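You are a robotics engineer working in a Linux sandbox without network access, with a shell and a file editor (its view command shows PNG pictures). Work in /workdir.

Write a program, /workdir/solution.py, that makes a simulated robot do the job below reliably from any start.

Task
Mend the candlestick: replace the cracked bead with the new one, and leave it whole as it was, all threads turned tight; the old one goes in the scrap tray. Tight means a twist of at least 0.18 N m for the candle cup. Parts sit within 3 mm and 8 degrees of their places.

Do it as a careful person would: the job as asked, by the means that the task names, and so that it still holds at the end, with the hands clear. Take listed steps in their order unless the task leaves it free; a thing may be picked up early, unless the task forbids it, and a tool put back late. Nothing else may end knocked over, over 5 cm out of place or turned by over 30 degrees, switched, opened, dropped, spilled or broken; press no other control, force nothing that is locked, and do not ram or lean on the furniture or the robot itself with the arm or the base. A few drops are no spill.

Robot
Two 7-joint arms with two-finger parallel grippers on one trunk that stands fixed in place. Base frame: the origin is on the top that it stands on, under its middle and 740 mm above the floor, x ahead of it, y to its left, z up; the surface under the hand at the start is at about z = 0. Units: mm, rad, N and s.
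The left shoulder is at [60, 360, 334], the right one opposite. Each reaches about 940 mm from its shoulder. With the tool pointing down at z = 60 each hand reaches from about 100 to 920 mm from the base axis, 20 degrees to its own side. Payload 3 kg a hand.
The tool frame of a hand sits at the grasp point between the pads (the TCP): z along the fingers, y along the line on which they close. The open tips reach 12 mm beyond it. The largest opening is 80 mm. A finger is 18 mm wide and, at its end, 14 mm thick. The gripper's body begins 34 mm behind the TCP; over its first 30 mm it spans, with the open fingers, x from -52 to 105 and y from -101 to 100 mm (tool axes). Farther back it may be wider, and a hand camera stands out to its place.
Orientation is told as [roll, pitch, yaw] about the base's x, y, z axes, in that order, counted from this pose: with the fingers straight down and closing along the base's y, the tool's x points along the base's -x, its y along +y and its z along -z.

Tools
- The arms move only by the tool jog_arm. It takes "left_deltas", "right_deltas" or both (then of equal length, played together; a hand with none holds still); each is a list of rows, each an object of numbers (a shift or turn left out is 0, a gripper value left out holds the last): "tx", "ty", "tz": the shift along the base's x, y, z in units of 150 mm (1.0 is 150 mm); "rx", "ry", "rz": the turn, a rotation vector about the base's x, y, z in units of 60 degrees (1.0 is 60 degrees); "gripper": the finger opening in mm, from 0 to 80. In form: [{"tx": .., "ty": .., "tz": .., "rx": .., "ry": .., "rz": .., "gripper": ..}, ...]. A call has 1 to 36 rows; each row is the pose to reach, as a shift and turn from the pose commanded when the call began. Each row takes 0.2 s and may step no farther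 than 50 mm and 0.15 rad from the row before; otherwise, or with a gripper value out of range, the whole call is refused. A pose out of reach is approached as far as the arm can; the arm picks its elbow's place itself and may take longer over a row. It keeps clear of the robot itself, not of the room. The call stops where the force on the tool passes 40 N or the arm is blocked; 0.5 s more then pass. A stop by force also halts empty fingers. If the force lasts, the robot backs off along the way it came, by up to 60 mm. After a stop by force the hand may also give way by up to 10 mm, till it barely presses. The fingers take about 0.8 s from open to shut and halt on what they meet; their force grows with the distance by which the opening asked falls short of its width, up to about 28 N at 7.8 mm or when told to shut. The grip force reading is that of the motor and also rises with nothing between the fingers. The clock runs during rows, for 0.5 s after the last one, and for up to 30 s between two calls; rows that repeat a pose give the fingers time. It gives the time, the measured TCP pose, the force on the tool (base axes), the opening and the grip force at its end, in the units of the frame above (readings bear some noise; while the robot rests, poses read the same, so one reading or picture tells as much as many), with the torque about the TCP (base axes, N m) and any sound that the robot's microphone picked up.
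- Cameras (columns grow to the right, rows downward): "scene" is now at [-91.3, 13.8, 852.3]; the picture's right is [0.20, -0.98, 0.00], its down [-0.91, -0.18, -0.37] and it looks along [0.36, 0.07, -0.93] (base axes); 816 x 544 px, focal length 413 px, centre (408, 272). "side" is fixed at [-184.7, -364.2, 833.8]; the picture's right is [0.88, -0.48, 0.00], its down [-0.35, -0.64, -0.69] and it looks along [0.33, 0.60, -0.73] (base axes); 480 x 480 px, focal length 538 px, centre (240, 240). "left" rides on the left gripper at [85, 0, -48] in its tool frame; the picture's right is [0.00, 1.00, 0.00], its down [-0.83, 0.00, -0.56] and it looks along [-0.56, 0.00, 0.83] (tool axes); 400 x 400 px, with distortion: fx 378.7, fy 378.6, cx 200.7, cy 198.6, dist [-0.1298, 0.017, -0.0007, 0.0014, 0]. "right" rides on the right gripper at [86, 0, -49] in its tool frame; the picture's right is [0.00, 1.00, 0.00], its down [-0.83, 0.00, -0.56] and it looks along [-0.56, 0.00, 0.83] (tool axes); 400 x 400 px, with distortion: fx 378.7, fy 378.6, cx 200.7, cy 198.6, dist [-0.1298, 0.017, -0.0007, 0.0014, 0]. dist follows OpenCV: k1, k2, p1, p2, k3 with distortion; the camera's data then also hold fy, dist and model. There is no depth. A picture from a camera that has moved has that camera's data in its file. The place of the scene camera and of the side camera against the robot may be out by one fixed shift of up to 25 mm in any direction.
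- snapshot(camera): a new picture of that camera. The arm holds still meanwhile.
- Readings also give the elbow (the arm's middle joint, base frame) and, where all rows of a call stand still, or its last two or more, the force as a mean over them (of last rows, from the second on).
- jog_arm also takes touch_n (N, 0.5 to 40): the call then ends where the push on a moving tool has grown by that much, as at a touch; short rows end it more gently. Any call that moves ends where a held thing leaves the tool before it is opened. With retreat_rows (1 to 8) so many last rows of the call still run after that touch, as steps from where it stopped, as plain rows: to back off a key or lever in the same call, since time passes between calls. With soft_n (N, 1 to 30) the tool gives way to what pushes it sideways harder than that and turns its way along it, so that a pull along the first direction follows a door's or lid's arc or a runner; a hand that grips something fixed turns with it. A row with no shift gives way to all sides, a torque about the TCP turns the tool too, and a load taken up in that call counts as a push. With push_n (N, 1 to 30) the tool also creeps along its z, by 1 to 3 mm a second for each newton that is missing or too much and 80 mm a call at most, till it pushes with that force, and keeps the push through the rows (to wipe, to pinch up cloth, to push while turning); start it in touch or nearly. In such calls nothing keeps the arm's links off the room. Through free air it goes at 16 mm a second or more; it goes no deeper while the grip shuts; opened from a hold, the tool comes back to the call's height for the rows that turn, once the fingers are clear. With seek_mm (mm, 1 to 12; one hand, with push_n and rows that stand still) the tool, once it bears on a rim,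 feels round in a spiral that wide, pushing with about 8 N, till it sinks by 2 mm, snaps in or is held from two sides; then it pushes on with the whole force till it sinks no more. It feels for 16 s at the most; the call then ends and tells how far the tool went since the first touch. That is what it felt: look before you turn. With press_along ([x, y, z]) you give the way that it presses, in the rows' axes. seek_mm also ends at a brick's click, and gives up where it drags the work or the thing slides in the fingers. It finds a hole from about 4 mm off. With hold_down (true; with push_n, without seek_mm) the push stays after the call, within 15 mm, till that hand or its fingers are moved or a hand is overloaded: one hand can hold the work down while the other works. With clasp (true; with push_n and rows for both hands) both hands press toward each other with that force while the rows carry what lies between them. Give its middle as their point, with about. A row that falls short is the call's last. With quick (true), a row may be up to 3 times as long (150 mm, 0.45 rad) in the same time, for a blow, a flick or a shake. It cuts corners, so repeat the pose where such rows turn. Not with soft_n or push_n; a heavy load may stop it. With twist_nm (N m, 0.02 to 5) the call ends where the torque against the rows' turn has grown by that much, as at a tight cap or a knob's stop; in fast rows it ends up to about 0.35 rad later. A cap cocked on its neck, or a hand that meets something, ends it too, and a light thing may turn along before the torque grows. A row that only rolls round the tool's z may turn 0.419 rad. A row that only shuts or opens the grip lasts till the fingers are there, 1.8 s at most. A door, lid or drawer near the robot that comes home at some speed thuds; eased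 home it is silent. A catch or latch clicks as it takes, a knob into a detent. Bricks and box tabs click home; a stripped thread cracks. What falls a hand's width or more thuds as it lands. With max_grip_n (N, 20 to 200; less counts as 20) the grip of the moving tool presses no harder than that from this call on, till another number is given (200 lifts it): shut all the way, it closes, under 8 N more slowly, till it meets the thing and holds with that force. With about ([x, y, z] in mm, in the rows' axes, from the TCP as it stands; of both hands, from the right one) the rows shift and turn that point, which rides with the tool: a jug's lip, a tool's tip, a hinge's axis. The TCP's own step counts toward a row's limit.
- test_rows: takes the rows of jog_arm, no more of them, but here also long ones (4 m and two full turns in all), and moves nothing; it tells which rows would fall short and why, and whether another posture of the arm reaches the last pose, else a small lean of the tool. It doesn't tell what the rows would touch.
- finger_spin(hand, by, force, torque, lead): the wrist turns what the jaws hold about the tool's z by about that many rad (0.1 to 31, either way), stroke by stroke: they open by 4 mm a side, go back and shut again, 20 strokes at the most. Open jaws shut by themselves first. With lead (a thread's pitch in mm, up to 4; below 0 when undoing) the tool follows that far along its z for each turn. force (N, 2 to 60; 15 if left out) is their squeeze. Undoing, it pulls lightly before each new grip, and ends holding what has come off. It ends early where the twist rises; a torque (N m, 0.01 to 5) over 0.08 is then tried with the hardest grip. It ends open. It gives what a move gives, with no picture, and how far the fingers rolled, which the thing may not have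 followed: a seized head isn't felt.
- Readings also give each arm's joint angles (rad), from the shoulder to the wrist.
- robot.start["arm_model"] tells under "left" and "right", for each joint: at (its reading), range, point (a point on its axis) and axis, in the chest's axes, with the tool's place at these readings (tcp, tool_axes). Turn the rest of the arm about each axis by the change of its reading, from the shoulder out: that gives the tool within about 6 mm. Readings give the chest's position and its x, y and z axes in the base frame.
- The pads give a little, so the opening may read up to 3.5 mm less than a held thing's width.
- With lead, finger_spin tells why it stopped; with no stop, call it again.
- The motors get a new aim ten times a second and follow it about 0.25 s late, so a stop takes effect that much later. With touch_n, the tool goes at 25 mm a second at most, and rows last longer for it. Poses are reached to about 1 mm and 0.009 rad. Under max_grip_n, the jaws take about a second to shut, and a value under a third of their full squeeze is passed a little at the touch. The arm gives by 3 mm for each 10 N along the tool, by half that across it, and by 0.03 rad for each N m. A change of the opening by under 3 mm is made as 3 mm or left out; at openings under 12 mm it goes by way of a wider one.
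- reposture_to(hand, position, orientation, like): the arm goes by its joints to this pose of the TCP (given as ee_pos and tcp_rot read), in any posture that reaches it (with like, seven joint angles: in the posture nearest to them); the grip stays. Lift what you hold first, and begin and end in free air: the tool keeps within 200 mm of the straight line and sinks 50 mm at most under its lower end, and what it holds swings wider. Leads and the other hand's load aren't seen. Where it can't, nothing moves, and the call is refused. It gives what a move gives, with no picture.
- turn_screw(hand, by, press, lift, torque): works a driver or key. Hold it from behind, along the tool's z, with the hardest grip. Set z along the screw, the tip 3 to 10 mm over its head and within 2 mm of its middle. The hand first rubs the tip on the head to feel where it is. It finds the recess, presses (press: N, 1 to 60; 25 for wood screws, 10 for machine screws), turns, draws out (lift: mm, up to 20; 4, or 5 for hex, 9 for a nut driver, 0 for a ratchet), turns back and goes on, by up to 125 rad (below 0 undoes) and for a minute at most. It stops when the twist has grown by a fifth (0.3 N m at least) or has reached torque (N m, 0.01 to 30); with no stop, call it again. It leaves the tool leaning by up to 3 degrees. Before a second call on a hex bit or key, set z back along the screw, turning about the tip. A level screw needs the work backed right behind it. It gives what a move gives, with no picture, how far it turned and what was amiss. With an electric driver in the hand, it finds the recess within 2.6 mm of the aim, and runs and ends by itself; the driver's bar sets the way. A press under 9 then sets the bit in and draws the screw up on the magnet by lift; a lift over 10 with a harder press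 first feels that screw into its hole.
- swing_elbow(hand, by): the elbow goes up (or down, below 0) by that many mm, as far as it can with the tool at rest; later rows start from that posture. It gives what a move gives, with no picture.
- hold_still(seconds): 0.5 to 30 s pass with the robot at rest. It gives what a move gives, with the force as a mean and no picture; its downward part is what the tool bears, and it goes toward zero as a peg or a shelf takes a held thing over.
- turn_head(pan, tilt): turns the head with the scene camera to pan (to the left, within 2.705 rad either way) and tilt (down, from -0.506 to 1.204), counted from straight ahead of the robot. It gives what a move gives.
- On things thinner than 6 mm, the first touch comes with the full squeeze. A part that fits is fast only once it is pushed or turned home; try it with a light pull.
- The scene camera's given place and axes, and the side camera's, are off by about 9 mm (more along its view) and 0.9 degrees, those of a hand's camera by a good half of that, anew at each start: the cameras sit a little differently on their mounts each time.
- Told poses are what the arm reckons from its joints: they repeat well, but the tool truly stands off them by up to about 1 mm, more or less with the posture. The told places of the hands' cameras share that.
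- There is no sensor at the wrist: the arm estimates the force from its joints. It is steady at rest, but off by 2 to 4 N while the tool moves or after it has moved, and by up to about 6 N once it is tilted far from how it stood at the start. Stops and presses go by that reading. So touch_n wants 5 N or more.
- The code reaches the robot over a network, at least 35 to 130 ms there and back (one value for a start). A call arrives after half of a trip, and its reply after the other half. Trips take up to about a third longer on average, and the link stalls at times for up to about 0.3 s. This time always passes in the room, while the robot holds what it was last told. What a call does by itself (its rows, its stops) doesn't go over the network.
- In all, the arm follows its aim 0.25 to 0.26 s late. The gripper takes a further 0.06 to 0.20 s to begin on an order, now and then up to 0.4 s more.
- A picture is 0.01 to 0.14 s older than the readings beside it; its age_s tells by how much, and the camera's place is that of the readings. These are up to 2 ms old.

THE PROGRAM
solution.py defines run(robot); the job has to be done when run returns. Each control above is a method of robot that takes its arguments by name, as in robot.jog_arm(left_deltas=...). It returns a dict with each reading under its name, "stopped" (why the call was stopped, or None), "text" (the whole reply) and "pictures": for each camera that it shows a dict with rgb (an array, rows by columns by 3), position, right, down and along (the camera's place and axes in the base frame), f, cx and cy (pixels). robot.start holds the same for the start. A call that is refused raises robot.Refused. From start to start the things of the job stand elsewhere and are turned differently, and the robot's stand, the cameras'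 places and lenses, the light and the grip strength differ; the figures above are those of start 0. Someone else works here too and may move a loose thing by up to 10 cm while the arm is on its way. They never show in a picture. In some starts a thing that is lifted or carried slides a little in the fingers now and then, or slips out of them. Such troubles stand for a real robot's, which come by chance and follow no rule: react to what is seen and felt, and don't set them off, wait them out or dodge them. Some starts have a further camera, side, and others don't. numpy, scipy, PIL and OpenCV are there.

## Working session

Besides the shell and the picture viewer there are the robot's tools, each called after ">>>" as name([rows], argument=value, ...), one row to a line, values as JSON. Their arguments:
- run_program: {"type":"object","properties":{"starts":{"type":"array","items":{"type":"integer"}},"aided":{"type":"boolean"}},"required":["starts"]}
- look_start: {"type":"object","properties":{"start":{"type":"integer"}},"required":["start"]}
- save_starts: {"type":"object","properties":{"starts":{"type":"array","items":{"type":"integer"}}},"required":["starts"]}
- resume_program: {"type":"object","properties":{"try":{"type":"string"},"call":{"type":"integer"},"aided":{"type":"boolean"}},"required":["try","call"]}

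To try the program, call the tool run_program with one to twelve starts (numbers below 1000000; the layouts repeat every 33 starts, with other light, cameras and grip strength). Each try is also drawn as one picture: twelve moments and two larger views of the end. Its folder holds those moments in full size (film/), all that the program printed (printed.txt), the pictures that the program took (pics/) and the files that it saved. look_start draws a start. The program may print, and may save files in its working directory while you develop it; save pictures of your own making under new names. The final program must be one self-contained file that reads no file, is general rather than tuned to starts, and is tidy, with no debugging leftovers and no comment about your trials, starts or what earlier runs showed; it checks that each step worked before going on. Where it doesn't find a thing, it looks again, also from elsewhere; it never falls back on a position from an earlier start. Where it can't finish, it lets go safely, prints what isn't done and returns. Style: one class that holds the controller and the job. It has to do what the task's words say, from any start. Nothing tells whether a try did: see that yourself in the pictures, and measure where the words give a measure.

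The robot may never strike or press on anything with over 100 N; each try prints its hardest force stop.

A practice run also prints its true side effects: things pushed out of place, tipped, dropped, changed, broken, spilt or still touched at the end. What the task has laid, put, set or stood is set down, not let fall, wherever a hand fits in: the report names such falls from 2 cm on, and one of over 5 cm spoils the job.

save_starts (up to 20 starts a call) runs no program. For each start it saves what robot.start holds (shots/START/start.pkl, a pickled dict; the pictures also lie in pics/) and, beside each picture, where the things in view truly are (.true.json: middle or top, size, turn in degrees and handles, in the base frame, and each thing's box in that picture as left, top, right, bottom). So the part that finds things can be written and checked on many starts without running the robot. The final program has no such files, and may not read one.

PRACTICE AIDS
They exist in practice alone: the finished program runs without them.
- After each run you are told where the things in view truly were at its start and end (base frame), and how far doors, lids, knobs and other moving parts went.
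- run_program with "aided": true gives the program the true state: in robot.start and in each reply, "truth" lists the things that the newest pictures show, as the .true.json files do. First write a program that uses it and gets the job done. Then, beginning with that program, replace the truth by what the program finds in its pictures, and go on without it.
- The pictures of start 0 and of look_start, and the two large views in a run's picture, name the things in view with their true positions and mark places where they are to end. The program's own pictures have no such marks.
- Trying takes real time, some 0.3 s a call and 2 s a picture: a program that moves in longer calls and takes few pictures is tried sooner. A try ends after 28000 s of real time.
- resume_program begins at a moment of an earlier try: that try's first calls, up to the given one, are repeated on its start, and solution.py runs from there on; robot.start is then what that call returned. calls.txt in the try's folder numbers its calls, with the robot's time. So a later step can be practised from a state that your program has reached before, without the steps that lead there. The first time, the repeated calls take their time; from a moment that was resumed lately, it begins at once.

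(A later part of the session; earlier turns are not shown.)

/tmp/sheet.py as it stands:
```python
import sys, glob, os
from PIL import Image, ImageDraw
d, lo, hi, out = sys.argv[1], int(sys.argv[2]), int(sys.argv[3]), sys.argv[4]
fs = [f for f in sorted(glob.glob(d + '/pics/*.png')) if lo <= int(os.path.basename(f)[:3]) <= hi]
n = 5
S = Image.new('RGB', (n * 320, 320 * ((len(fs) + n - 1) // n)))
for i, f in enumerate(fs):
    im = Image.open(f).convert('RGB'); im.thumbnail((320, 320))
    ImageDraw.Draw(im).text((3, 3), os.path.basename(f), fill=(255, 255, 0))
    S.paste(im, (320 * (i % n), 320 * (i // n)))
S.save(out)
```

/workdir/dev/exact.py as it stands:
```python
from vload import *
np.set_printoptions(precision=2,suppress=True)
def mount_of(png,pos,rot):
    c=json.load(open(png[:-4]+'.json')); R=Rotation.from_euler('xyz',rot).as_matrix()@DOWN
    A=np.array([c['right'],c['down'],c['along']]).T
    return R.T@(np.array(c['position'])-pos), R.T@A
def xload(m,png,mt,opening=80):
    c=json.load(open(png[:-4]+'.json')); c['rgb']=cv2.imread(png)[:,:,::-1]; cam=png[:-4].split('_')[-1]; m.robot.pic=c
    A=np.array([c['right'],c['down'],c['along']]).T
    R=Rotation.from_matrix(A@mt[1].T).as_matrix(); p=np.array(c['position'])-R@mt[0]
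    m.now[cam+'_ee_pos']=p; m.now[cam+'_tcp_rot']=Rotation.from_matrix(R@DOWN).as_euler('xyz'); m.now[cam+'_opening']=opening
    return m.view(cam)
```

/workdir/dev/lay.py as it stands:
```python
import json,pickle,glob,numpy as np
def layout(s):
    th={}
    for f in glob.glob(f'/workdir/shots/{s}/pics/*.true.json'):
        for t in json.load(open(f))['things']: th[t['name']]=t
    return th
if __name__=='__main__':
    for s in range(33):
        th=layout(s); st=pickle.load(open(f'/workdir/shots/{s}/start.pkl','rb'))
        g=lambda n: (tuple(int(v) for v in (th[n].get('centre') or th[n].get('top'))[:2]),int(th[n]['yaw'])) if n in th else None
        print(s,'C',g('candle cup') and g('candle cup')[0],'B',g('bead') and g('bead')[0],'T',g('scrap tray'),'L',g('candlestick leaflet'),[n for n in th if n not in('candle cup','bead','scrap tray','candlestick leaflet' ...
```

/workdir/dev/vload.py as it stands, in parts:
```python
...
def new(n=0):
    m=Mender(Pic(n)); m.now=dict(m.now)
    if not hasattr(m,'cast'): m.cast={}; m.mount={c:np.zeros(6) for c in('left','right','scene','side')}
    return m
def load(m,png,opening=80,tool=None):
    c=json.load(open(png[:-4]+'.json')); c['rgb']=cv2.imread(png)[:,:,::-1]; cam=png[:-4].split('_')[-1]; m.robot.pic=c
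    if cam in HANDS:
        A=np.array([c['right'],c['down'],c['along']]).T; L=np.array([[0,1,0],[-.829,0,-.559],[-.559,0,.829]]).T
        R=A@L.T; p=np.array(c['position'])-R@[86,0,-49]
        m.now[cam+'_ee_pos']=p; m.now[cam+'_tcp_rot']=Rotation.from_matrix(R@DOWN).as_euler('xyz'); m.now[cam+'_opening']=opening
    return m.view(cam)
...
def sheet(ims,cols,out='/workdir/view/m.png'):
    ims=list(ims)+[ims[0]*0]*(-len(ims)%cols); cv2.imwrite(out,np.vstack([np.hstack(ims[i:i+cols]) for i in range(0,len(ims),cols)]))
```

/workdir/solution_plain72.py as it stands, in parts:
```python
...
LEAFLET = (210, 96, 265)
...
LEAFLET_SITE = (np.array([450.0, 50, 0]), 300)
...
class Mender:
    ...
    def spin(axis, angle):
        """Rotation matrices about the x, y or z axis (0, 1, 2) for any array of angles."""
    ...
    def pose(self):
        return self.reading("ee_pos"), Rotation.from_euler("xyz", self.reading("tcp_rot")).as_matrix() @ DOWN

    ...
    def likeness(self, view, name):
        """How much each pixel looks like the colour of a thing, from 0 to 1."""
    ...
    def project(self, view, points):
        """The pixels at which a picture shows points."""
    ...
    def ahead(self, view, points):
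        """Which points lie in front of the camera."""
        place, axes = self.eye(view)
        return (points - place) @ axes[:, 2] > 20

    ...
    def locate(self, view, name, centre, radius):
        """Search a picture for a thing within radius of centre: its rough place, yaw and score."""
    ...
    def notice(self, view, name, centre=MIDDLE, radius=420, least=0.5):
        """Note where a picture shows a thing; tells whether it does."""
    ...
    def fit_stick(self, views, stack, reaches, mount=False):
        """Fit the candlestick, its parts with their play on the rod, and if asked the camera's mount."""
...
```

View /tmp/s252.png

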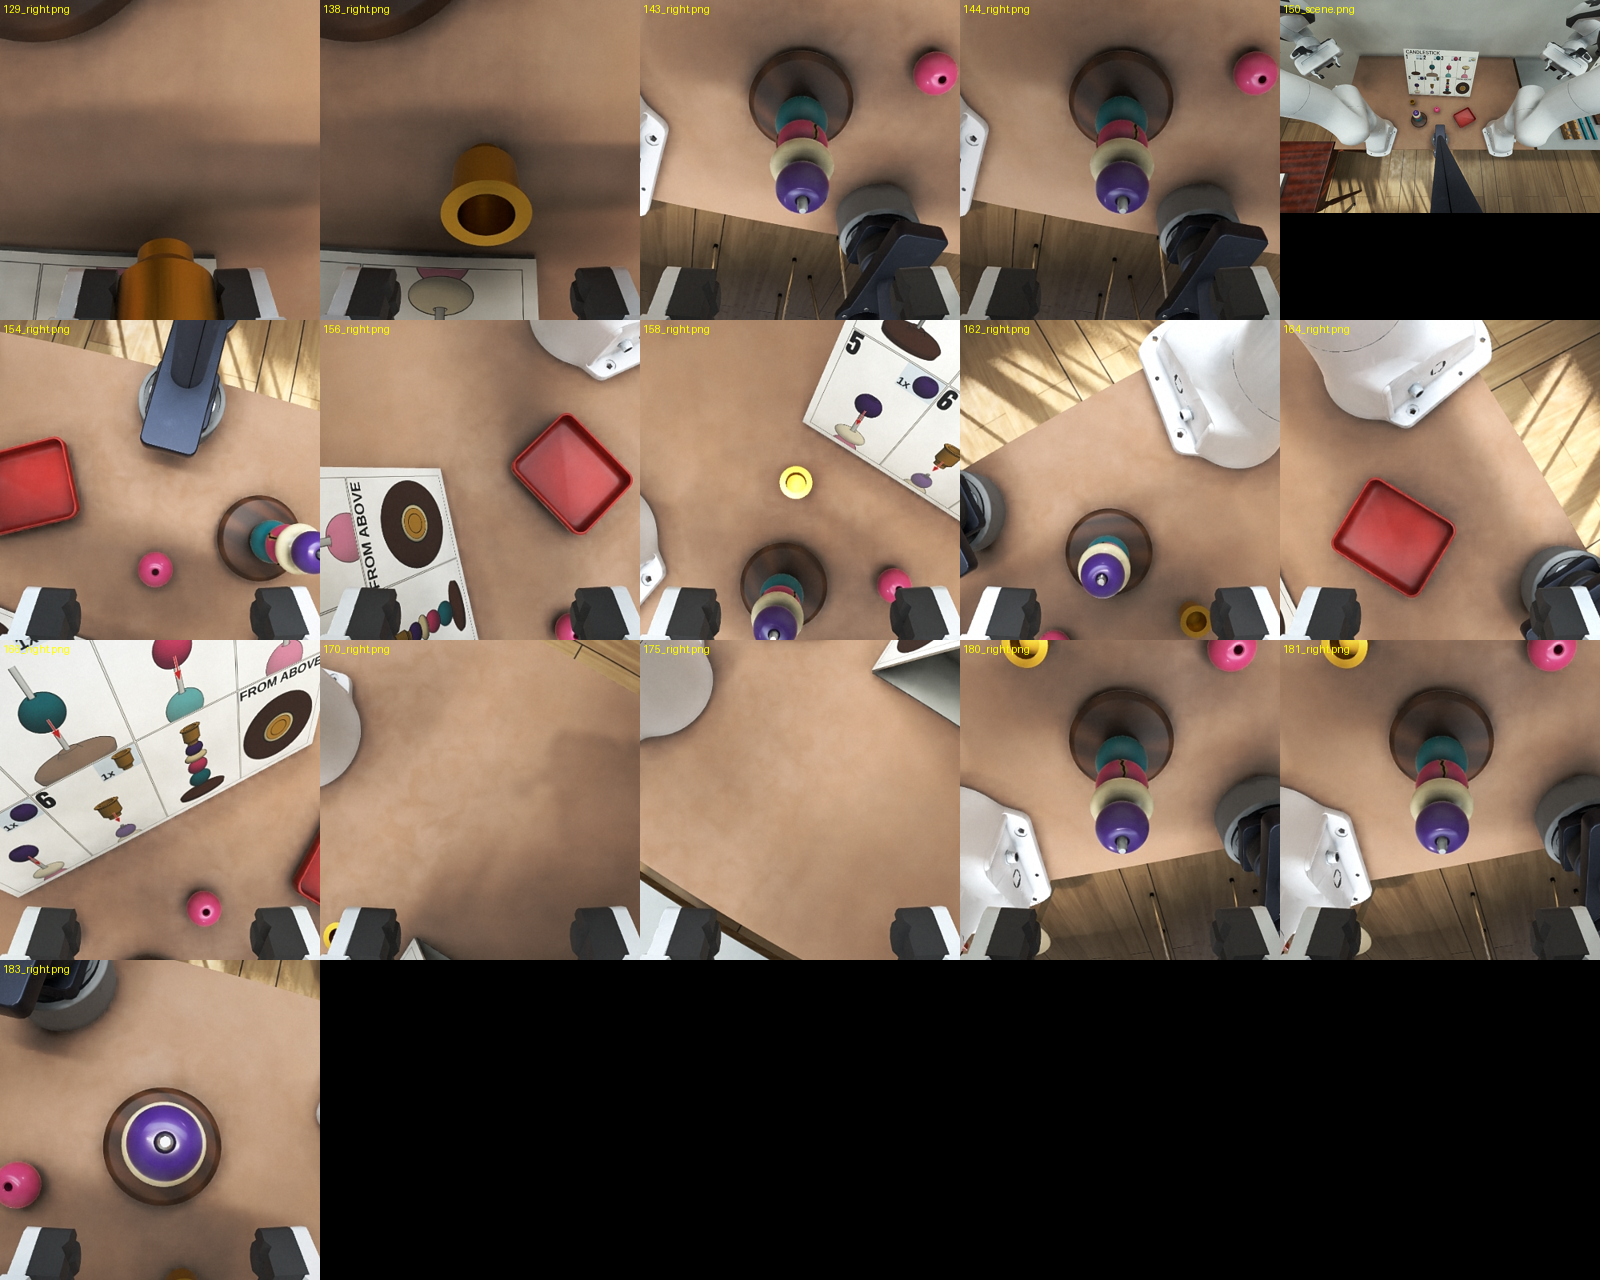

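```bash
cd /workdir; python /tmp/sheet.py runs/073_start247 510 595 /tmp/s247.png; ls dev src; sed -n 1,60p dev/log.py; cat runs/073_start252/pics/138_right.json; sed -n 100,116p runs/073_start252/calls.txt | cut -c1-260
```

```text
dev:
base.py
bench.py
caps.pkl
cast.py
cast2.py
cast3.py
cem.py
col.py
col2.py
cupz.py
e1.py
e10.py
e11.py
e12.py
e13.py
e14.py
e2.py
e3.py
e4.py
e5.py
e6.py
e7.py
e8.py
e9.py
ed.py
exact.py
geo.py
heights.py
held.py
held2.py
held3.py
kin.py
kin2.py
lay.py
log.py
loose.py
mock.py
mont.py
pics.py
probs.pkl
r202.py
rec.py
scenes.pkl
sh.sh
slides.py
sph.py
steps.sh
study.py
t1.py
t10.py
t11.py
t12.py
t13.py
t14.py
t15.py
t16.py
t17.py
t18.py
t2.py
t20.py
t21.py
t22.py
t23.py
t24.py
t25.py
t26.py
t27.py
t28.py
t29.py
t3.py
t30.py
t31.py
t32.py
t33.py
t34.py
t35.py
t36.py
t37.py
t38.py
t39.py
t4.py
t40.py
t41.py
t42.py
t43.py
t44.py
t45.py
t46.py
t47.py
t48.py
t49.py
t5.py
t50.py
t51.py
t52.py
t6.py
t7.py
t8.py
t9.py
tray.py
tray2.py
vload.py
wall.py

src:
a1_head.py
a2_shapes.py
b_plan.py
c_see.py
d_look.py
e_job.py


import pickle, time, traceback
VERBOSE = False
TRUE = {"new": "bead", "cracked": "cracked bead", "flat": "flat bead", "small": "small bead", "cup": "candle cup", "large": "large bead", "stick": "candlestick foot", "tray": "scrap tray"}
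class Spy:
    def __init__(s, robot):
        s.r = robot; s.start = robot.start; s.Refused = robot.Refused; s.truth = {}; s.n = 0; s.pics = 0; s.recs = []; s.ms = []; s.errs = []; s.m = None; s.clock = 0; s.note(robot.start)
    def note(s, rep):
        s.clock = rep.get("clock", s.clock)
        for t in rep.get("truth", ()): s.truth[t["name"]] = t
        s.fresh = {t["name"] for t in rep.get("truth", ())}
    def __getattr__(s, name):
        def call(**k):
            s.n += 1
            try: rep = getattr(s.r, name)(**k)
            except s.Refused as e:
                print(f"      [{s.n}] {name} REFUSED {e}"); raise
            s.note(rep); h = s.m.hand; s.ms.append(rep.get(h + '_moment', [0, 0, 0])[2])
            if name == "snapshot":
                s.pics += 1; m = s.m
                p = dict(rep["pictures"][k["camera"]])
                s.recs.append(dict(n=s.n, cam=k["camera"], pic=p, now={a: b for a, b in m.now.items() if a not in ("pictures", "arm_model")}, truth=dict(s.truth), hand=h, held=m.held, stack=list(m.stack), stick=m.stick, loose=dict(m.loose), tray=m.tray, mount={a: b.copy() for a, b in m.mount.items()}, cast=dict(m.cast)))
                print(f"      [{s.n}] picture {s.pics} {k['camera']}")
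            elif VERBOSE or rep.get("stopped") or "sound" in rep.get("text", "") or "push_n" in k or "touch_n" in k or name == "hold_still":
                extra = {a: b for a, b in k.items() if not a.endswith("deltas") and a not in ("like", "position", "orientation")}
                snd = [l for l in rep.get("text", "").split("\n") if "sound" in l]
                print(f"      [{s.n}] {name} {extra} p{rep[h + '_ee_pos']} yaw {rep[h + '_tcp_rot'][2]:.2f} F{rep[h + '_contact_force']} M{rep[h + '_moment']} op {rep[h + '_opening']} {rep[h + '_joint angles'] if VERBOSE or 'push_n' in k or rep.get('stopped') else ''} {str(rep.get('stopped'))[:110]} {snd or ''}" + (" foot " + s.show("stick") + " cup " + s.show("cup") if "push_n" in k else ""))
            return rep
        return call
    def show(s, name):
        t = s.truth.get(TRUE[name])
        return "?" if not t else f"{[int(v) for v in t.get('centre') or t.get('top')]} y{t['yaw']:.0f} t{t.get('tilt')}" + ("" if TRUE[name] in s.fresh else " (old)")
def brief(v):
    if isinstance(v, (tuple, list)): return "(" + ", ".join(brief(x) for x in v) + ")"
    if isinstance(v, np.ndarray): return str(np.round(v, 2).tolist()) if v.size < 12 else "array"
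    if isinstance(v, dict): return "view"
    return f"{v:.2f}" if isinstance(v, float) else str(v)
def wrap(name, top):
    f = getattr(Mender, name)
    def g(m, *a, **k):
        s = m.robot
        if top: print(f"[{s.n}] t={s.clock:.0f} cpu={time.process_time():.0f} {name} {brief(a)} {m.hand}")
        if name == "hop": was = m.joints()
        r = f(m, *a, **k)
        if name == "slide" and not r: s.errs.append(m.pose()[0] - a[0])
        if name == "hop" and (not r or abs(m.chain(m.joints())[0] - m.chain(a[0])[0]).max() > 12): print(f"      hop {r} from {brief(was)} to {brief(a[0])} got {brief(m.joints()) if r else ''} room {m.rooms(a[0], m.obstacles())[2:].min():.0f} {m.arm_room(a[0], m.obstacles()):.0f}")
        if name == "fit": print(f"      fit {np.round(r[0], 2).tolist()} support {np.round(r[1], 2).tolist()}") if len(r[0]) > 5 else None
        elif name == "locate": print(f"      locate {a[1]} {brief(r)} true {s.show(a[1]) if a[1] in TRUE else ''}")
        elif name == "sight_stick": print(f"   stick {brief(m.stick)} top {brief(r)} true {s.show('stick')} {s.show(m.stack[-1])}")
        elif name == "sight_loose": print(f"   loose {a[1]} {brief(r)} true {s.show(a[1])}")
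        elif name == "sight_held":
            p, R = m.pose(); print(f"   held {r} {brief(m.held)} world {brief(p + R @ m.held[1])} tilt {math.degrees(math.acos(min(1, (R @ m.held[2])[2]))):.1f} true {s.show(m.held[0])}")
        elif name == "seize": print(f"   seized {brief(m.held)} op {m.reading('opening')} grip {m.reading('grip_force')} true {s.show(a[0])} foot {s.show('stick')}")
        elif name == "enter": print(f"   entered row {r} q {brief(m.joints())} p {brief(m.pose()[0])} t={s.clock:.0f}")
        elif name == "calibrate": print("   mount", np.round(m.mount[m.hand], 4).tolist(), "stick", brief(m.stick), "true", s.show("stick"), "tray", brief(m.tray), s.show("tray"), "new", brief(m.loose.get("new")), s.show("new"))
        elif name == "reach" and not r: print(f"   reach {r} {brief(m.pose()[0] - a[0])}")
        elif name == "tighten": print(f"   wound {m.wound:.2f} twists {brief(m.twists)} M {s.ms[-3:]} rel {(s.truth['candle cup']['yaw'] - s.truth['candlestick foot']['yaw']) % 360 if s.truth else ''}")
        elif name == "handicap": print("   handicap", a[0], brief(r))
        elif name == "route" and len(r) != 1: print("      route", len(r))
{"position": [154.1, 178.9, 131.4], "right": [-0.0011, 1.0, 0.0031], "down": [0.8284, -0.0009, 0.5601], "along": [0.5601, 0.0032, -0.8284], "f": 378.7, "cx": 200.7, "cy": 198.6, "fy": 378.6, "dist": [-0.1298, 0.017, -0.0007, 0.0014, 0], "model": "radial", "age_s": 0.033}100 182.7 s reposture_to
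101 185.6 s reposture_to
102 187.9 s reposture_to
103 187.9 s snapshot
104 191.3 s jog_arm
105 192.3 s jog_arm
106 193.6 s jog_arm
107 194.6 s jog_arm
108 195.9 s jog_arm
109 197.1 s jog_arm
110 198.2 s jog_arm
111 198.3 s snapshot
112 203.3 s reposture_to
113 206.2 s reposture_to
114 209.1 s reposture_to
115 209.2 s snapshot
116 209.8 s snapshot
```

View /tmp/s247.png

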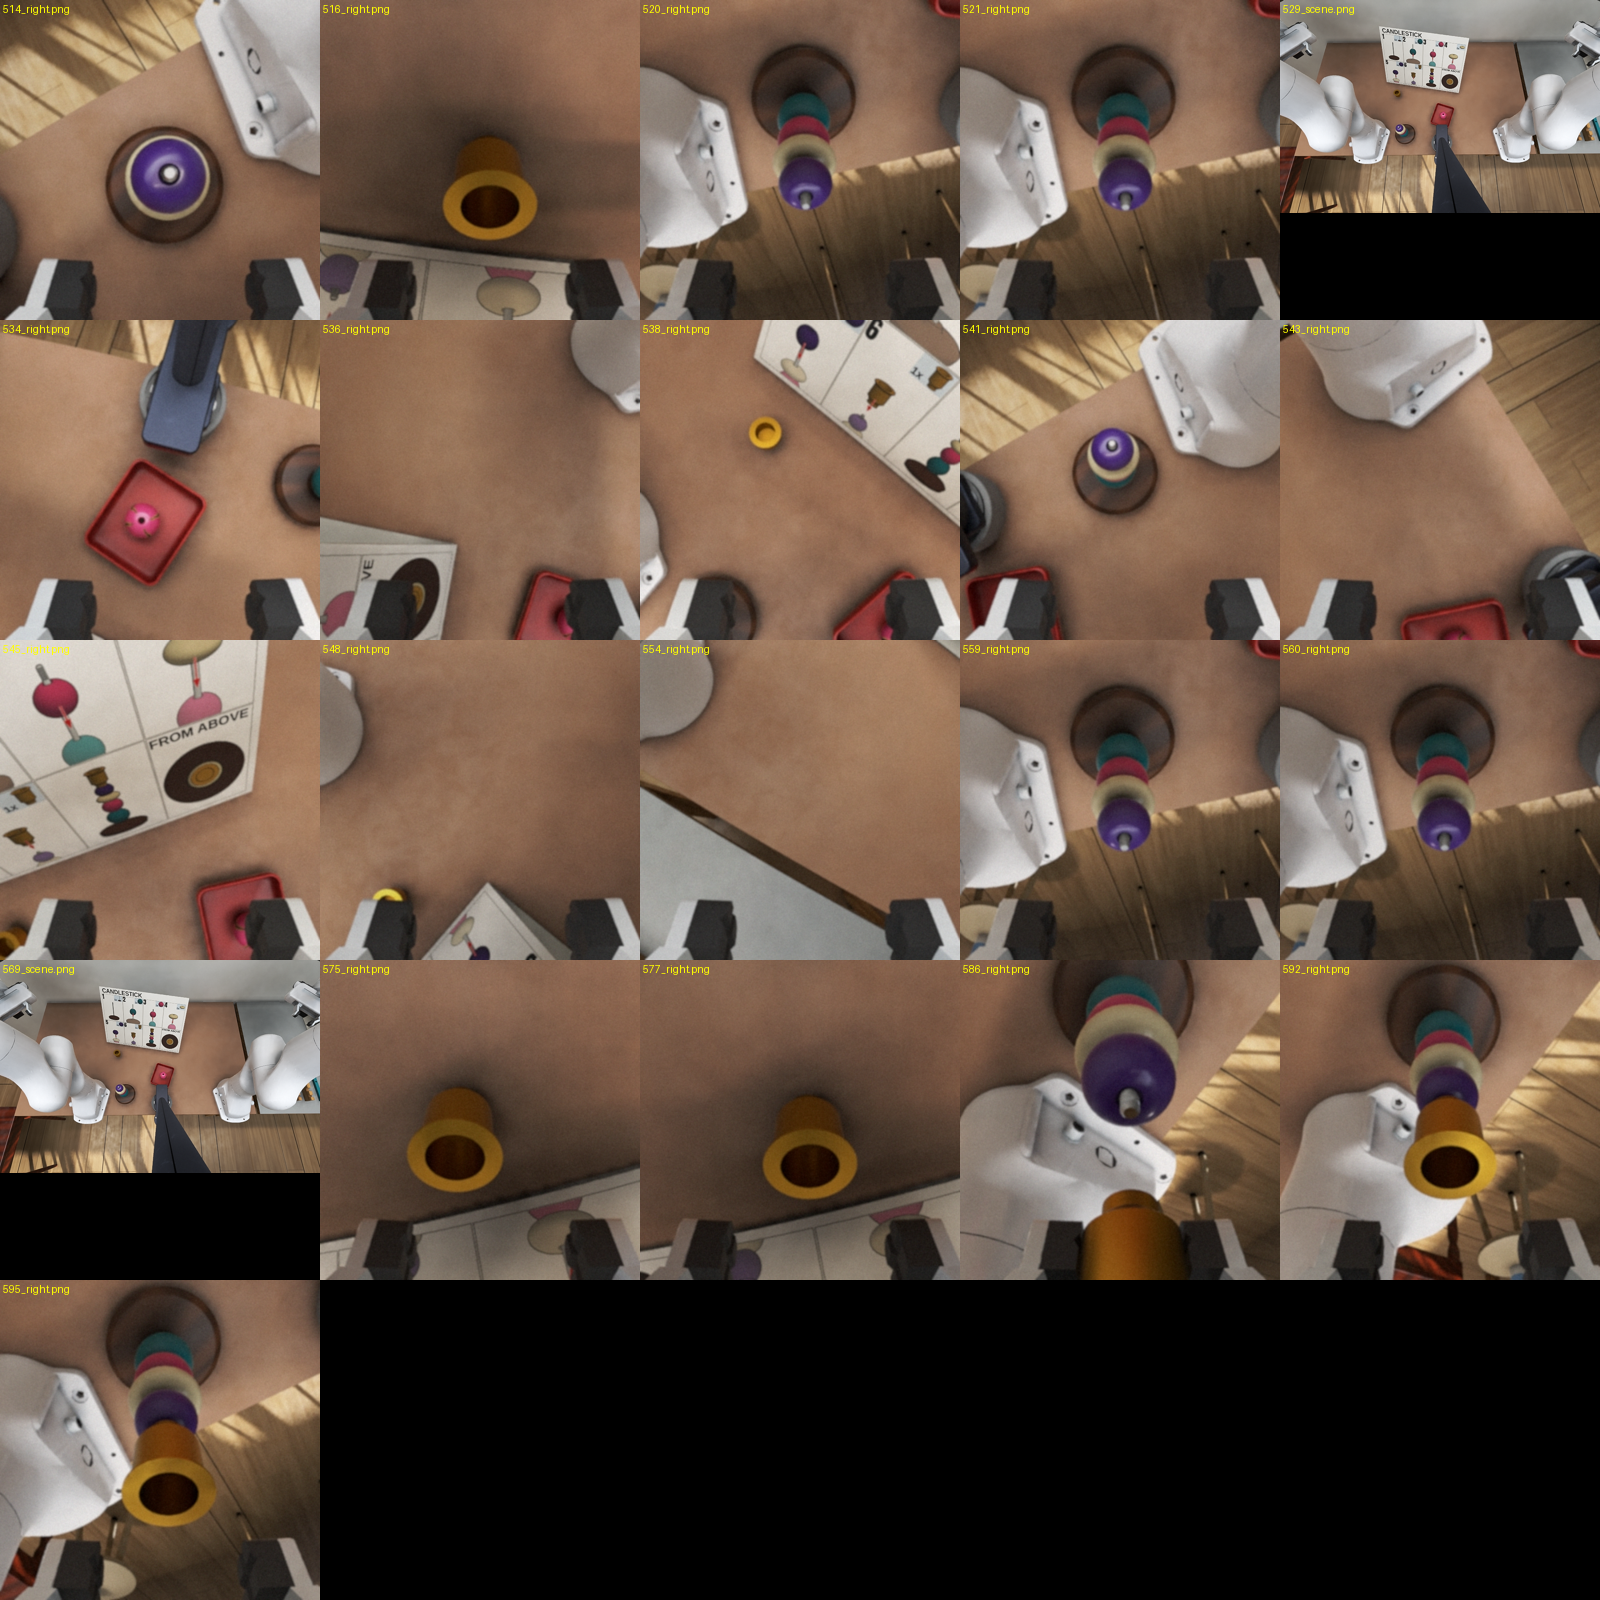

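```bash
cd /workdir; cat dev/base.py | head -60; cat dev/rec.py | head -40; cat dev/r202.py | head -60; ls shots | head -40 | tr '\n' ' '
```

```text
import math, pickle
import numpy as np, cv2
from scipy.spatial.transform import Rotation as Rot
DOWN=np.diag([-1.,1.,-1.])
def pose_R(rpy): return Rot.from_euler('xyz',rpy).as_matrix()@DOWN
def yawR(yaw,lean=0.):
    return Rot.from_euler('z',yaw).as_matrix()@Rot.from_euler('y',lean).as_matrix()@DOWN
class B:
    def __init__(s,robot):
        s.r=robot; s.last=robot.start; s.log=[]
        s.truth={t['name']:t for t in s.things(robot.start)}
    def things(s,rep):
        t=rep.get('truth') or []
        return t
    def take(s,rep,show=False):
        if 'left_ee_pos' in rep: s.last=rep
        if show: print(rep['text'])
        return rep
    def pose(s,h): return np.array(s.last[h+'_ee_pos'],float),pose_R(s.last[h+'_tcp_rot'])
    def rows(s,h,p,R,step=40,rs=0.14,n=None,grip=None):
        p0,R0=s.pose(h); d=np.asarray(p,float)-p0; rv=Rot.from_matrix(R@R0.T).as_rotvec()
        n=n or max(1,int(math.ceil(max(np.linalg.norm(d)/step,np.linalg.norm(rv)/rs))))
        out=[]
        for i in range(1,n+1):
            a=d*i/n/150; b=rv*i/n/(math.pi/3)
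            r=dict(tx=a[0],ty=a[1],tz=a[2],rx=b[0],ry=b[1],rz=b[2])
            if grip is not None: r['gripper']=grip
            out.append({k:float(v) for k,v in r.items()})
        return out
    def move(s,h,p,R=None,step=40,grip=None,show=False,**kw):
        if R is None: R=s.pose(h)[1]
        rep=s.take(s.r.jog_arm(**{h+'_deltas':s.rows(h,p,R,step,grip=grip)},**kw),show)
        q,Q=s.pose(h)
        print(h,'move',np.round(p,1),'err',np.round(q-p,1),round(float(Rot.from_matrix(Q@R.T).magnitude()),3),'F',rep[h+'_contact_force'],'M',rep[h+'_moment'],'op',rep[h+'_opening'],rep[h+'_grip_force'],rep['stopped'],rep[h+'_joint angles'])
        return rep
    def snap(s,c,name):
        rep=s.r.snapshot(camera=c); p=rep['pictures'][c]
        cv2.imwrite(name+'.png',p['rgb'][:,:,::-1])
        return rep
    def tr(s,rep=None,names=('candlestick foot','candle cup')):
        rep=rep or s.last
        return ' | '.join(f"{t['name']} {t.get('centre')} y{t['yaw']} t{t.get('tilt')}" for t in rep.get('truth',[]) if t['name'] in names)
    def st(s,h,rep,tag=''):
        s.take(rep)
        extra={k:v for k,v in rep.items() if not (k.startswith('left_') or k.startswith('right_') or k.startswith('chest') or k in('text','truth','pictures','head pan, tilt'))}
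        print(tag,rep[h+'_ee_pos'],rep[h+'_tcp_rot'],'F',rep[h+'_contact_force'],'M',rep[h+'_moment'],'op',rep[h+'_opening'],rep[h+'_grip_force'],extra); print('    ',s.tr(rep))
        return rep
    def jog(s,h,rows,tag='',**kw):
        return s.st(h,s.r.jog_arm(**{h+'_deltas':rows},**kw),tag)
    def extra(s,rep):
        return {l:1 for l in rep['text'].split('\n') if not (l.startswith(('left_','right_','chest','head pan','clock','stops so far')) or 'joints allow' in l)}
    def line(s,h,rep,tag,n=0):
        s.take(rep); t={x['name']:x for x in rep['truth']}
        f,c=t['candlestick foot'],t['candle cup']
        ms=[rep[h+'_moment'][2]]; ex=s.extra(rep)
        for i in range(n):
            r=s.r.hold_still(seconds=0.5); ms.append(r[h+'_moment'][2]); ex.update(s.extra(r))
        print(tag,rep['clock'],rep[h+'_ee_pos'],round(math.degrees(rep[h+'_tcp_rot'][2]),1),'F',rep[h+'_contact_force'],'Mz',round(np.mean(ms),2),round(np.std(ms),2),rep[h+'_opening'],'foot',[int(v) for v in f['centre'][:2]],int(f['yaw']),'cup',int(c['centre'][2]),int(c['yaw']),c['tilt'],'rel',int((c['yaw']-f['yaw']+180)%360-180),ex or '')
        return rep
    def fine(s,h,p,R=None,n=3,tol=0.35):
from vload import *
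def restore(run,k):
    recs=pickle.load(open(f'/workdir/runs/{run}/data.pkl','rb')) if isinstance(run,str) else run
    r=recs[k-1]; m=new(0); m.now=r['now']; m.hand=r['hand']; m.held=r['held']; m.stack=list(r['stack']); m.stick=r['stick']; m.loose=dict(r['loose']); m.tray=r['tray']; m.mount={a:b.copy() for a,b in r['mount'].items()}; m.cast=dict(r['cast'])
    m.robot.pic=r['pic']; m.truth=r['truth']; return m,m.view(r['cam'])
if __name__=='__main__':
    recs=pickle.load(open(f'/workdir/runs/{sys.argv[1]}/data.pkl','rb')); ims=[]
    for k in sys.argv[2:]:
        m,v=restore(recs,int(k))
        if m.held: print(k,m.sight_held(v),m.held)
        try: m.sight_stick(v) if np.linalg.norm(m.pose()[0][:2]-m.stick[:2])<60 else None
        except RuntimeError as e: print(e)
        im=draw(m,v,m.bodies(),k=1.6); cv2.putText(im,k,(5,20),0,.7,(0,255,255),2); ims.append(cv2.resize(im,(640,640)))
    sheet(ims,3)
from exact import *
P='/workdir/runs/047_start202/pics/%03d_right.png'
mt=mount_of(P%295,np.array([201.4,138.5,198.0]),[0,0,1.049]); print(mt)
m=new(0); m.hand='right'; m.stick=np.array([184.,111,0])
vs=[xload(m,P%k,mt) for k in (16,18,21,25)]
for _ in range(3):
    b,s=m.fit_stick(vs,m.stack,(24,14,8,4,2.5),mount=True); m.stick=b[0][1]
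print(m.stick,m.mount['right'][:3],m.mount['right'][3:]*1000,s)
ims=[]
for k in (126,132):
    m.held=('cup',np.array([0,0,6.]),np.array([0,0,-1.]))
    v=xload(m,P%k,mt,29.7); print(k,m.sight_held(v),m.held)
m.held=None
m.stack=list(MENDED[:4]); 
v=xload(m,P%286,mt,48); print('tool',m.pose()[0],Rotation.from_matrix(m.pose()[1]@DOWN).as_euler('xyz'))
p,t=m.pose(); m.loose={'cup':(p+t@[0,0,66],UP)}
c,a=m.sight_loose(v,'cup'); print('loose',c,a); m.loose={}
for h0 in ([0,0,6.],[0.3,0,5.6],[-.3,0,6.3]):
  held=('cup',np.array(h0),np.array([0,0,-1.]))
  for k in (295,304):
    v=xload(m,P%k,mt,29.7); m.held=held
    print(k,m.sight_held(v),m.held); held=m.held
    print(m.sight_stick(v),m.stick, m.pose()[0], m.over_rod(m.pose()[1],0))
    ims.append(draw(m,dict(v,blinds=[]),m.bodies(),k=2))
sheet(ims[:2],2)
0 1 10 11 12 13 14 15 16 17 18 19 2 20 21 22 23 24 25 26 27 28 29 3 30 31 32 33 34 35 36 37 38 39 4 5 6 7 8 9 
```

```bash
cd /workdir/dev; cat vload.py exact.py; cat mock.py | head -80
```

```text
import sys,pickle,time,json,glob; sys.path.insert(0,'/workdir/dev')
import os
SRC=''.join(open(f).read() for f in sorted(glob.glob('/workdir/src/*.py')))
exec(SRC)
class Pic:
    class Refused(Exception): pass
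    def __init__(s,n=0): s.start=pickle.load(open(f'/workdir/shots/{n}/start.pkl','rb'))
    def snapshot(s,camera): return {'pictures':{camera:s.pic}}
def new(n=0):
    m=Mender(Pic(n)); m.now=dict(m.now)
    if not hasattr(m,'cast'): m.cast={}; m.mount={c:np.zeros(6) for c in('left','right','scene','side')}
    return m
def load(m,png,opening=80,tool=None):
    c=json.load(open(png[:-4]+'.json')); c['rgb']=cv2.imread(png)[:,:,::-1]; cam=png[:-4].split('_')[-1]; m.robot.pic=c
    if cam in HANDS:
        A=np.array([c['right'],c['down'],c['along']]).T; L=np.array([[0,1,0],[-.829,0,-.559],[-.559,0,.829]]).T
        R=A@L.T; p=np.array(c['position'])-R@[86,0,-49]
        m.now[cam+'_ee_pos']=p; m.now[cam+'_tcp_rot']=Rotation.from_matrix(R@DOWN).as_euler('xyz'); m.now[cam+'_opening']=opening
    return m.view(cam)
def draw(m,view,bodies,others=(),k=2,reach=3):
    im=cv2.resize(np.ascontiguousarray((255*(view['rgb'][:,:,::-1]/255)**.8).astype(np.uint8)),None,fx=k,fy=k,interpolation=cv2.INTER_CUBIC)
    for i,pts,n,col in m.outlines(view,bodies,others)[0]:
        uv=m.project(view,bodies[i][1]+pts@bodies[i][2].T); off,ok=m.edges(view,uv,n,col,reach)
        for p,nn,o,g in zip(uv,n,off,ok):
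            q=((p+.5)*k-.5); e=((p+nn*o*5+.5)*k-.5)
            if g: cv2.line(im,tuple(np.round(q).astype(int)),tuple(np.round(e).astype(int)),(255,255,0),1)
            cv2.circle(im,tuple(np.round(q).astype(int)),1,(0,255,0) if g and abs(o)<1.2 else (0,0,255),-1)
    return im
def sheet(ims,cols,out='/workdir/view/m.png'):
    ims=list(ims)+[ims[0]*0]*(-len(ims)%cols); cv2.imwrite(out,np.vstack([np.hstack(ims[i:i+cols]) for i in range(0,len(ims),cols)]))
from vload import *
np.set_printoptions(precision=2,suppress=True)
def mount_of(png,pos,rot):
    c=json.load(open(png[:-4]+'.json')); R=Rotation.from_euler('xyz',rot).as_matrix()@DOWN
    A=np.array([c['right'],c['down'],c['along']]).T
    return R.T@(np.array(c['position'])-pos), R.T@A
def xload(m,png,mt,opening=80):
    c=json.load(open(png[:-4]+'.json')); c['rgb']=cv2.imread(png)[:,:,::-1]; cam=png[:-4].split('_')[-1]; m.robot.pic=c
    A=np.array([c['right'],c['down'],c['along']]).T
    R=Rotation.from_matrix(A@mt[1].T).as_matrix(); p=np.array(c['position'])-R@mt[0]
    m.now[cam+'_ee_pos']=p; m.now[cam+'_tcp_rot']=Rotation.from_matrix(R@DOWN).as_euler('xyz'); m.now[cam+'_opening']=opening
    return m.view(cam)
from vload import *
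from lay import layout
import io,contextlib
SCENES=pickle.load(open('/workdir/dev/scenes.pkl','rb'))
class Bot:
    class Refused(Exception): pass
    def __init__(s,n):
        s.start=pickle.load(open(f'/workdir/shots/{n}/start.pkl','rb')); s.st={k:v for k,v in s.start.items() if k not in('pictures','truth')}; s.calls=0; s.worst=(99,''); s.path=0
    def setq(s,h,q):
        m=s.m; pl,tu=m.chain(q,h); s.st=dict(s.st); s.st[h+'_joint angles']=list(q); s.st[h+'_ee_pos']=list(pl[6]); s.st[h+'_tcp_rot']=list(Rotation.from_matrix(tu[6]@DOWN).as_euler('xyz'))
    def reposture_to(s,hand,position,like,orientation):
        s.calls+=1; s.path+=np.linalg.norm((np.array(like)-s.st[hand+'_joint angles'])*EFFORT); s.setq(hand,np.array(like)); s.m.flip+=abs(like[4])>1.9; return s.st
    def turn_head(s,**k): return s.st
    def jog_arm(s,**k):
        s.calls+=1; m=s.m; h=m.hand; p,R=m.pose(); q=m.joints(); s.st=dict(s.st,stopped=None)
        for r in k[h+'_deltas']:
            if 'gripper' in r:
                s.st[h+'_opening']=r['gripper'] if r['gripper'] else PARTS[m.gripping]['width']-1.; s.st[h+'_grip_force']=30
                s.st[h+'_moment']=[0,0,0 if r['gripper'] else .3]; continue
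            P=p+150*np.array([r['tx'],r['ty'],r['tz']]); T=Rotation.from_rotvec(np.array([r['rx'],r['ry'],r['rz']])*np.pi/3).as_matrix()@R
            q2=m.follow(m.follow(q,P,T),P,T)
            if m.slack(q2)<-0.005: print('   LIMIT',q2.round(2)); break
            q=q2; s.setq(h,q)
        return s.st
class M(Mender):
    flip=0
    def truth(m,t):
        tr=t['scrap tray']; m.T=dict(stick=np.array([*t['candle cup']['centre'][:2],0.]),tray=(*(tr.get('top') or tr['centre'])[:2],math.radians(tr['yaw'])),new=np.array(t['bead']['centre']))
        l=t.get('candlestick leaflet'); m.T['leaflet']=l and (*l['centre'][:2],math.radians(l['yaw']))
    def view(m,camera=None):
        if camera!='scene': return dict(axes=np.eye(3))
        return load(new(0),SCENES[m.n%33])
    def notice(m,view,name,centre=0,radius=0):
        if name=='new': m.loose[name]=m.T[name],UP
        elif name in m.T: setattr(m,name,m.T[name])
        return True
    def seize(m,name,*a): m.gripping=name; return super().seize(name,*a)
    def fit_stick(m,views,stack,*a,**k): return m.stack_bodies(m.T['stick'],stack), np.ones(7)*(m.stick[2]<5)
    def sight_loose(m,view,name): return m.loose[name]
    def set_down(m,spot,turn): m.spots.append(spot); return super().set_down(spot,turn)
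    def sight_held(m,view): return True
    def sees_through(m,view,middle): return False
    def bare(m,view,spots,radius): return Mender.bare(m,view,spots,radius) if 'rgb' in view else np.ones(len(spots),bool)
def play(n,edit=None,quiet=True):
    b=Bot(n); m=b.m=M(b); m.truth(layout(n)); m.n=n; m.spots=[]; t0=time.time()
    for h in HANDS: b.setq(h,np.array(b.st[h+'_joint angles']))
    m.now=b.st
    if edit: edit(m)
    log=[]
    for name in ('calibrate','unscrew','take_bead','pick','park','scrap','thread','tighten','take_over'):
        def g(*a,f=getattr(m,name),name=name):
            log.append(name[:4]+''.join('.'+str(x)[:2] for x in a))
            try: return f(*a)
            except Exception as e: log[-1]+='!'+m.hand[0]+('' if isinstance(e,LookupError) else str(e)[-14:]); raise
        setattr(m,name,g)
    f=io.StringIO()
    with contextlib.redirect_stdout(f): m.run()
    out=f.getvalue(); L=[]
    for l in log:
        if L and L[-1][0]==l: L[-1][1]+=1
        else: L.append([l,1])
    s=' '.join(l+(f'*{c}' if c>1 else '') for l,c in L)
    print(n,'OK' if m.tight else 'FAIL',m.T['stick'][:2].round(),m.T['new'][:2].round(),m.hand[0],'calls',b.calls,f'path {b.path:.0f} flips {m.flip} limit {out.count("LIMIT")} tr {out.count("Trouble")} {time.time()-t0:.0f}s parks {log.count("park")} {[tuple(int(v) for v in p[:2]) for p in m.spots]}',s[:420] if out.count('Trouble') or not quiet else '',flush=True)
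    return m
if __name__=='__main__':
    from multiprocessing import Pool
    def job(n): play(n)
    Pool(2).map(job,[int(a) for a in sys.argv[1:]] or range(33),1)
```

```bash
cd /workdir/dev; cat > t53.py <<'E'
from vload import *
np.set_printoptions(precision=3,suppress=True)
ims=[]
for run,k,cal,stick,tray in (('073_start252',138,(15,17,21,24),(127,133),(144,-157,-61)),('073_start247',516,(65,68,75,81),(50,183),(145,-6,-19))):
    P=f'/workdir/runs/{run}/pics/%03d_%s.png'
    m=new(0); m.hand='right'
    sv=load(m,P%(7,'scene')); m.overview=sv
    m.notice(sv,'leaflet',*LEAFLET_SITE); m.notice(sv,'stick'); s0=m.stick.copy()
    vs=[load(m,P%(c,'right')) for c in cal]
    m.stick=np.array([*stick,0.])
    for _ in range(3):
        b,s=m.fit_stick(vs,m.stack,(24,14,8,4,2.5),mount=True); m.stick=b[0][1]
    m.mount['scene'][:3]=(m.stick-s0)@sv['axes']; m.notice(sv,'leaflet',*LEAFLET_SITE)
    print(run,'leaflet',np.array(m.leaflet),'cast',m.cast,'stick',m.stick,s)
    m.stack.pop()
    v=load(m,P%(k,'right'),56); p,t=m.pose(); known=p+60*t[:,2]; known[2]=20
    print('known',known,'locate',m.locate(v,'cup',known,130))
    L=m.leaflet; m.leaflet=None; print('no leaflet',m.locate(v,'cup',known,130)); m.leaflet=L
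    free=np.ones(v['light'].shape,np.float32)
    ticks = np.linspace(-1, 1, 15)
    tent = np.array([(u, w, 1 - abs(w)) for u in ticks for w in ticks]) * LEAFLET
    tent = tent @ m.spin(2, L[2]).T + [*L[:2], 0]
    px = m.project(v, tent[m.ahead(v, tent)])
    cv2.fillConvexPoly(free, cv2.convexHull(px.round().astype(np.int32)), 0)
    g=lambda a: cv2.cvtColor((255*a).astype(np.uint8),cv2.COLOR_GRAY2BGR)
    ims+=[v['rgb'][:,:,::-1].astype(np.uint8),g(m.likeness(v,'cup')),g(m.likeness(v,'ground')),g(free)]
    print('chroma',v['chroma'][200,205],v['chroma'][240,205],v['chroma'][265,205],v['chroma'][230,100])
sheet(ims,4)
E
python t53.py
```

```text
073_start252 leaflet [402.627  -0.541  -1.624] cast {'scene': array([-0.04 , -0.016]), 'right': array([-0.041,  0.03 ])} stick [126.965 132.514   0.   ] [0.844 1.    0.982 0.945 0.951 0.977]
known [240.222 179.332  20.   ] locate (array([252.56, 179.97,  20.  ]), np.float64(0.0), np.float64(0.7857673744018226))
no leaflet (array([252.492, 180.246,  20.   ]), np.float64(0.0), np.float64(0.7857673744018226))
chroma [ 0.529 -1.345] [ 0.355 -1.076] [ 0.627 -1.681] [ 0.265 -0.206]
073_start247 leaflet [420.966  93.595  -1.74 ] cast {'scene': array([0.004, 0.008]), 'right': array([ 0.037, -0.022])} stick [ 49.904 183.346   0.   ] [0.962 0.959 0.909 0.982 0.989 0.91 ]
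known [271.427 240.349  20.   ] locate (array([283.291, 247.96 ,  20.   ]), np.float64(0.0), np.float64(0.7255898248557434))
no leaflet (array([283.339, 247.923,  20.   ]), np.float64(0.0), np.float64(0.7196377043997754))
chroma [ 0.491 -1.279] [ 0.599 -1.505] [ 0.671 -1.344] [ 0.194 -0.23 ]
```

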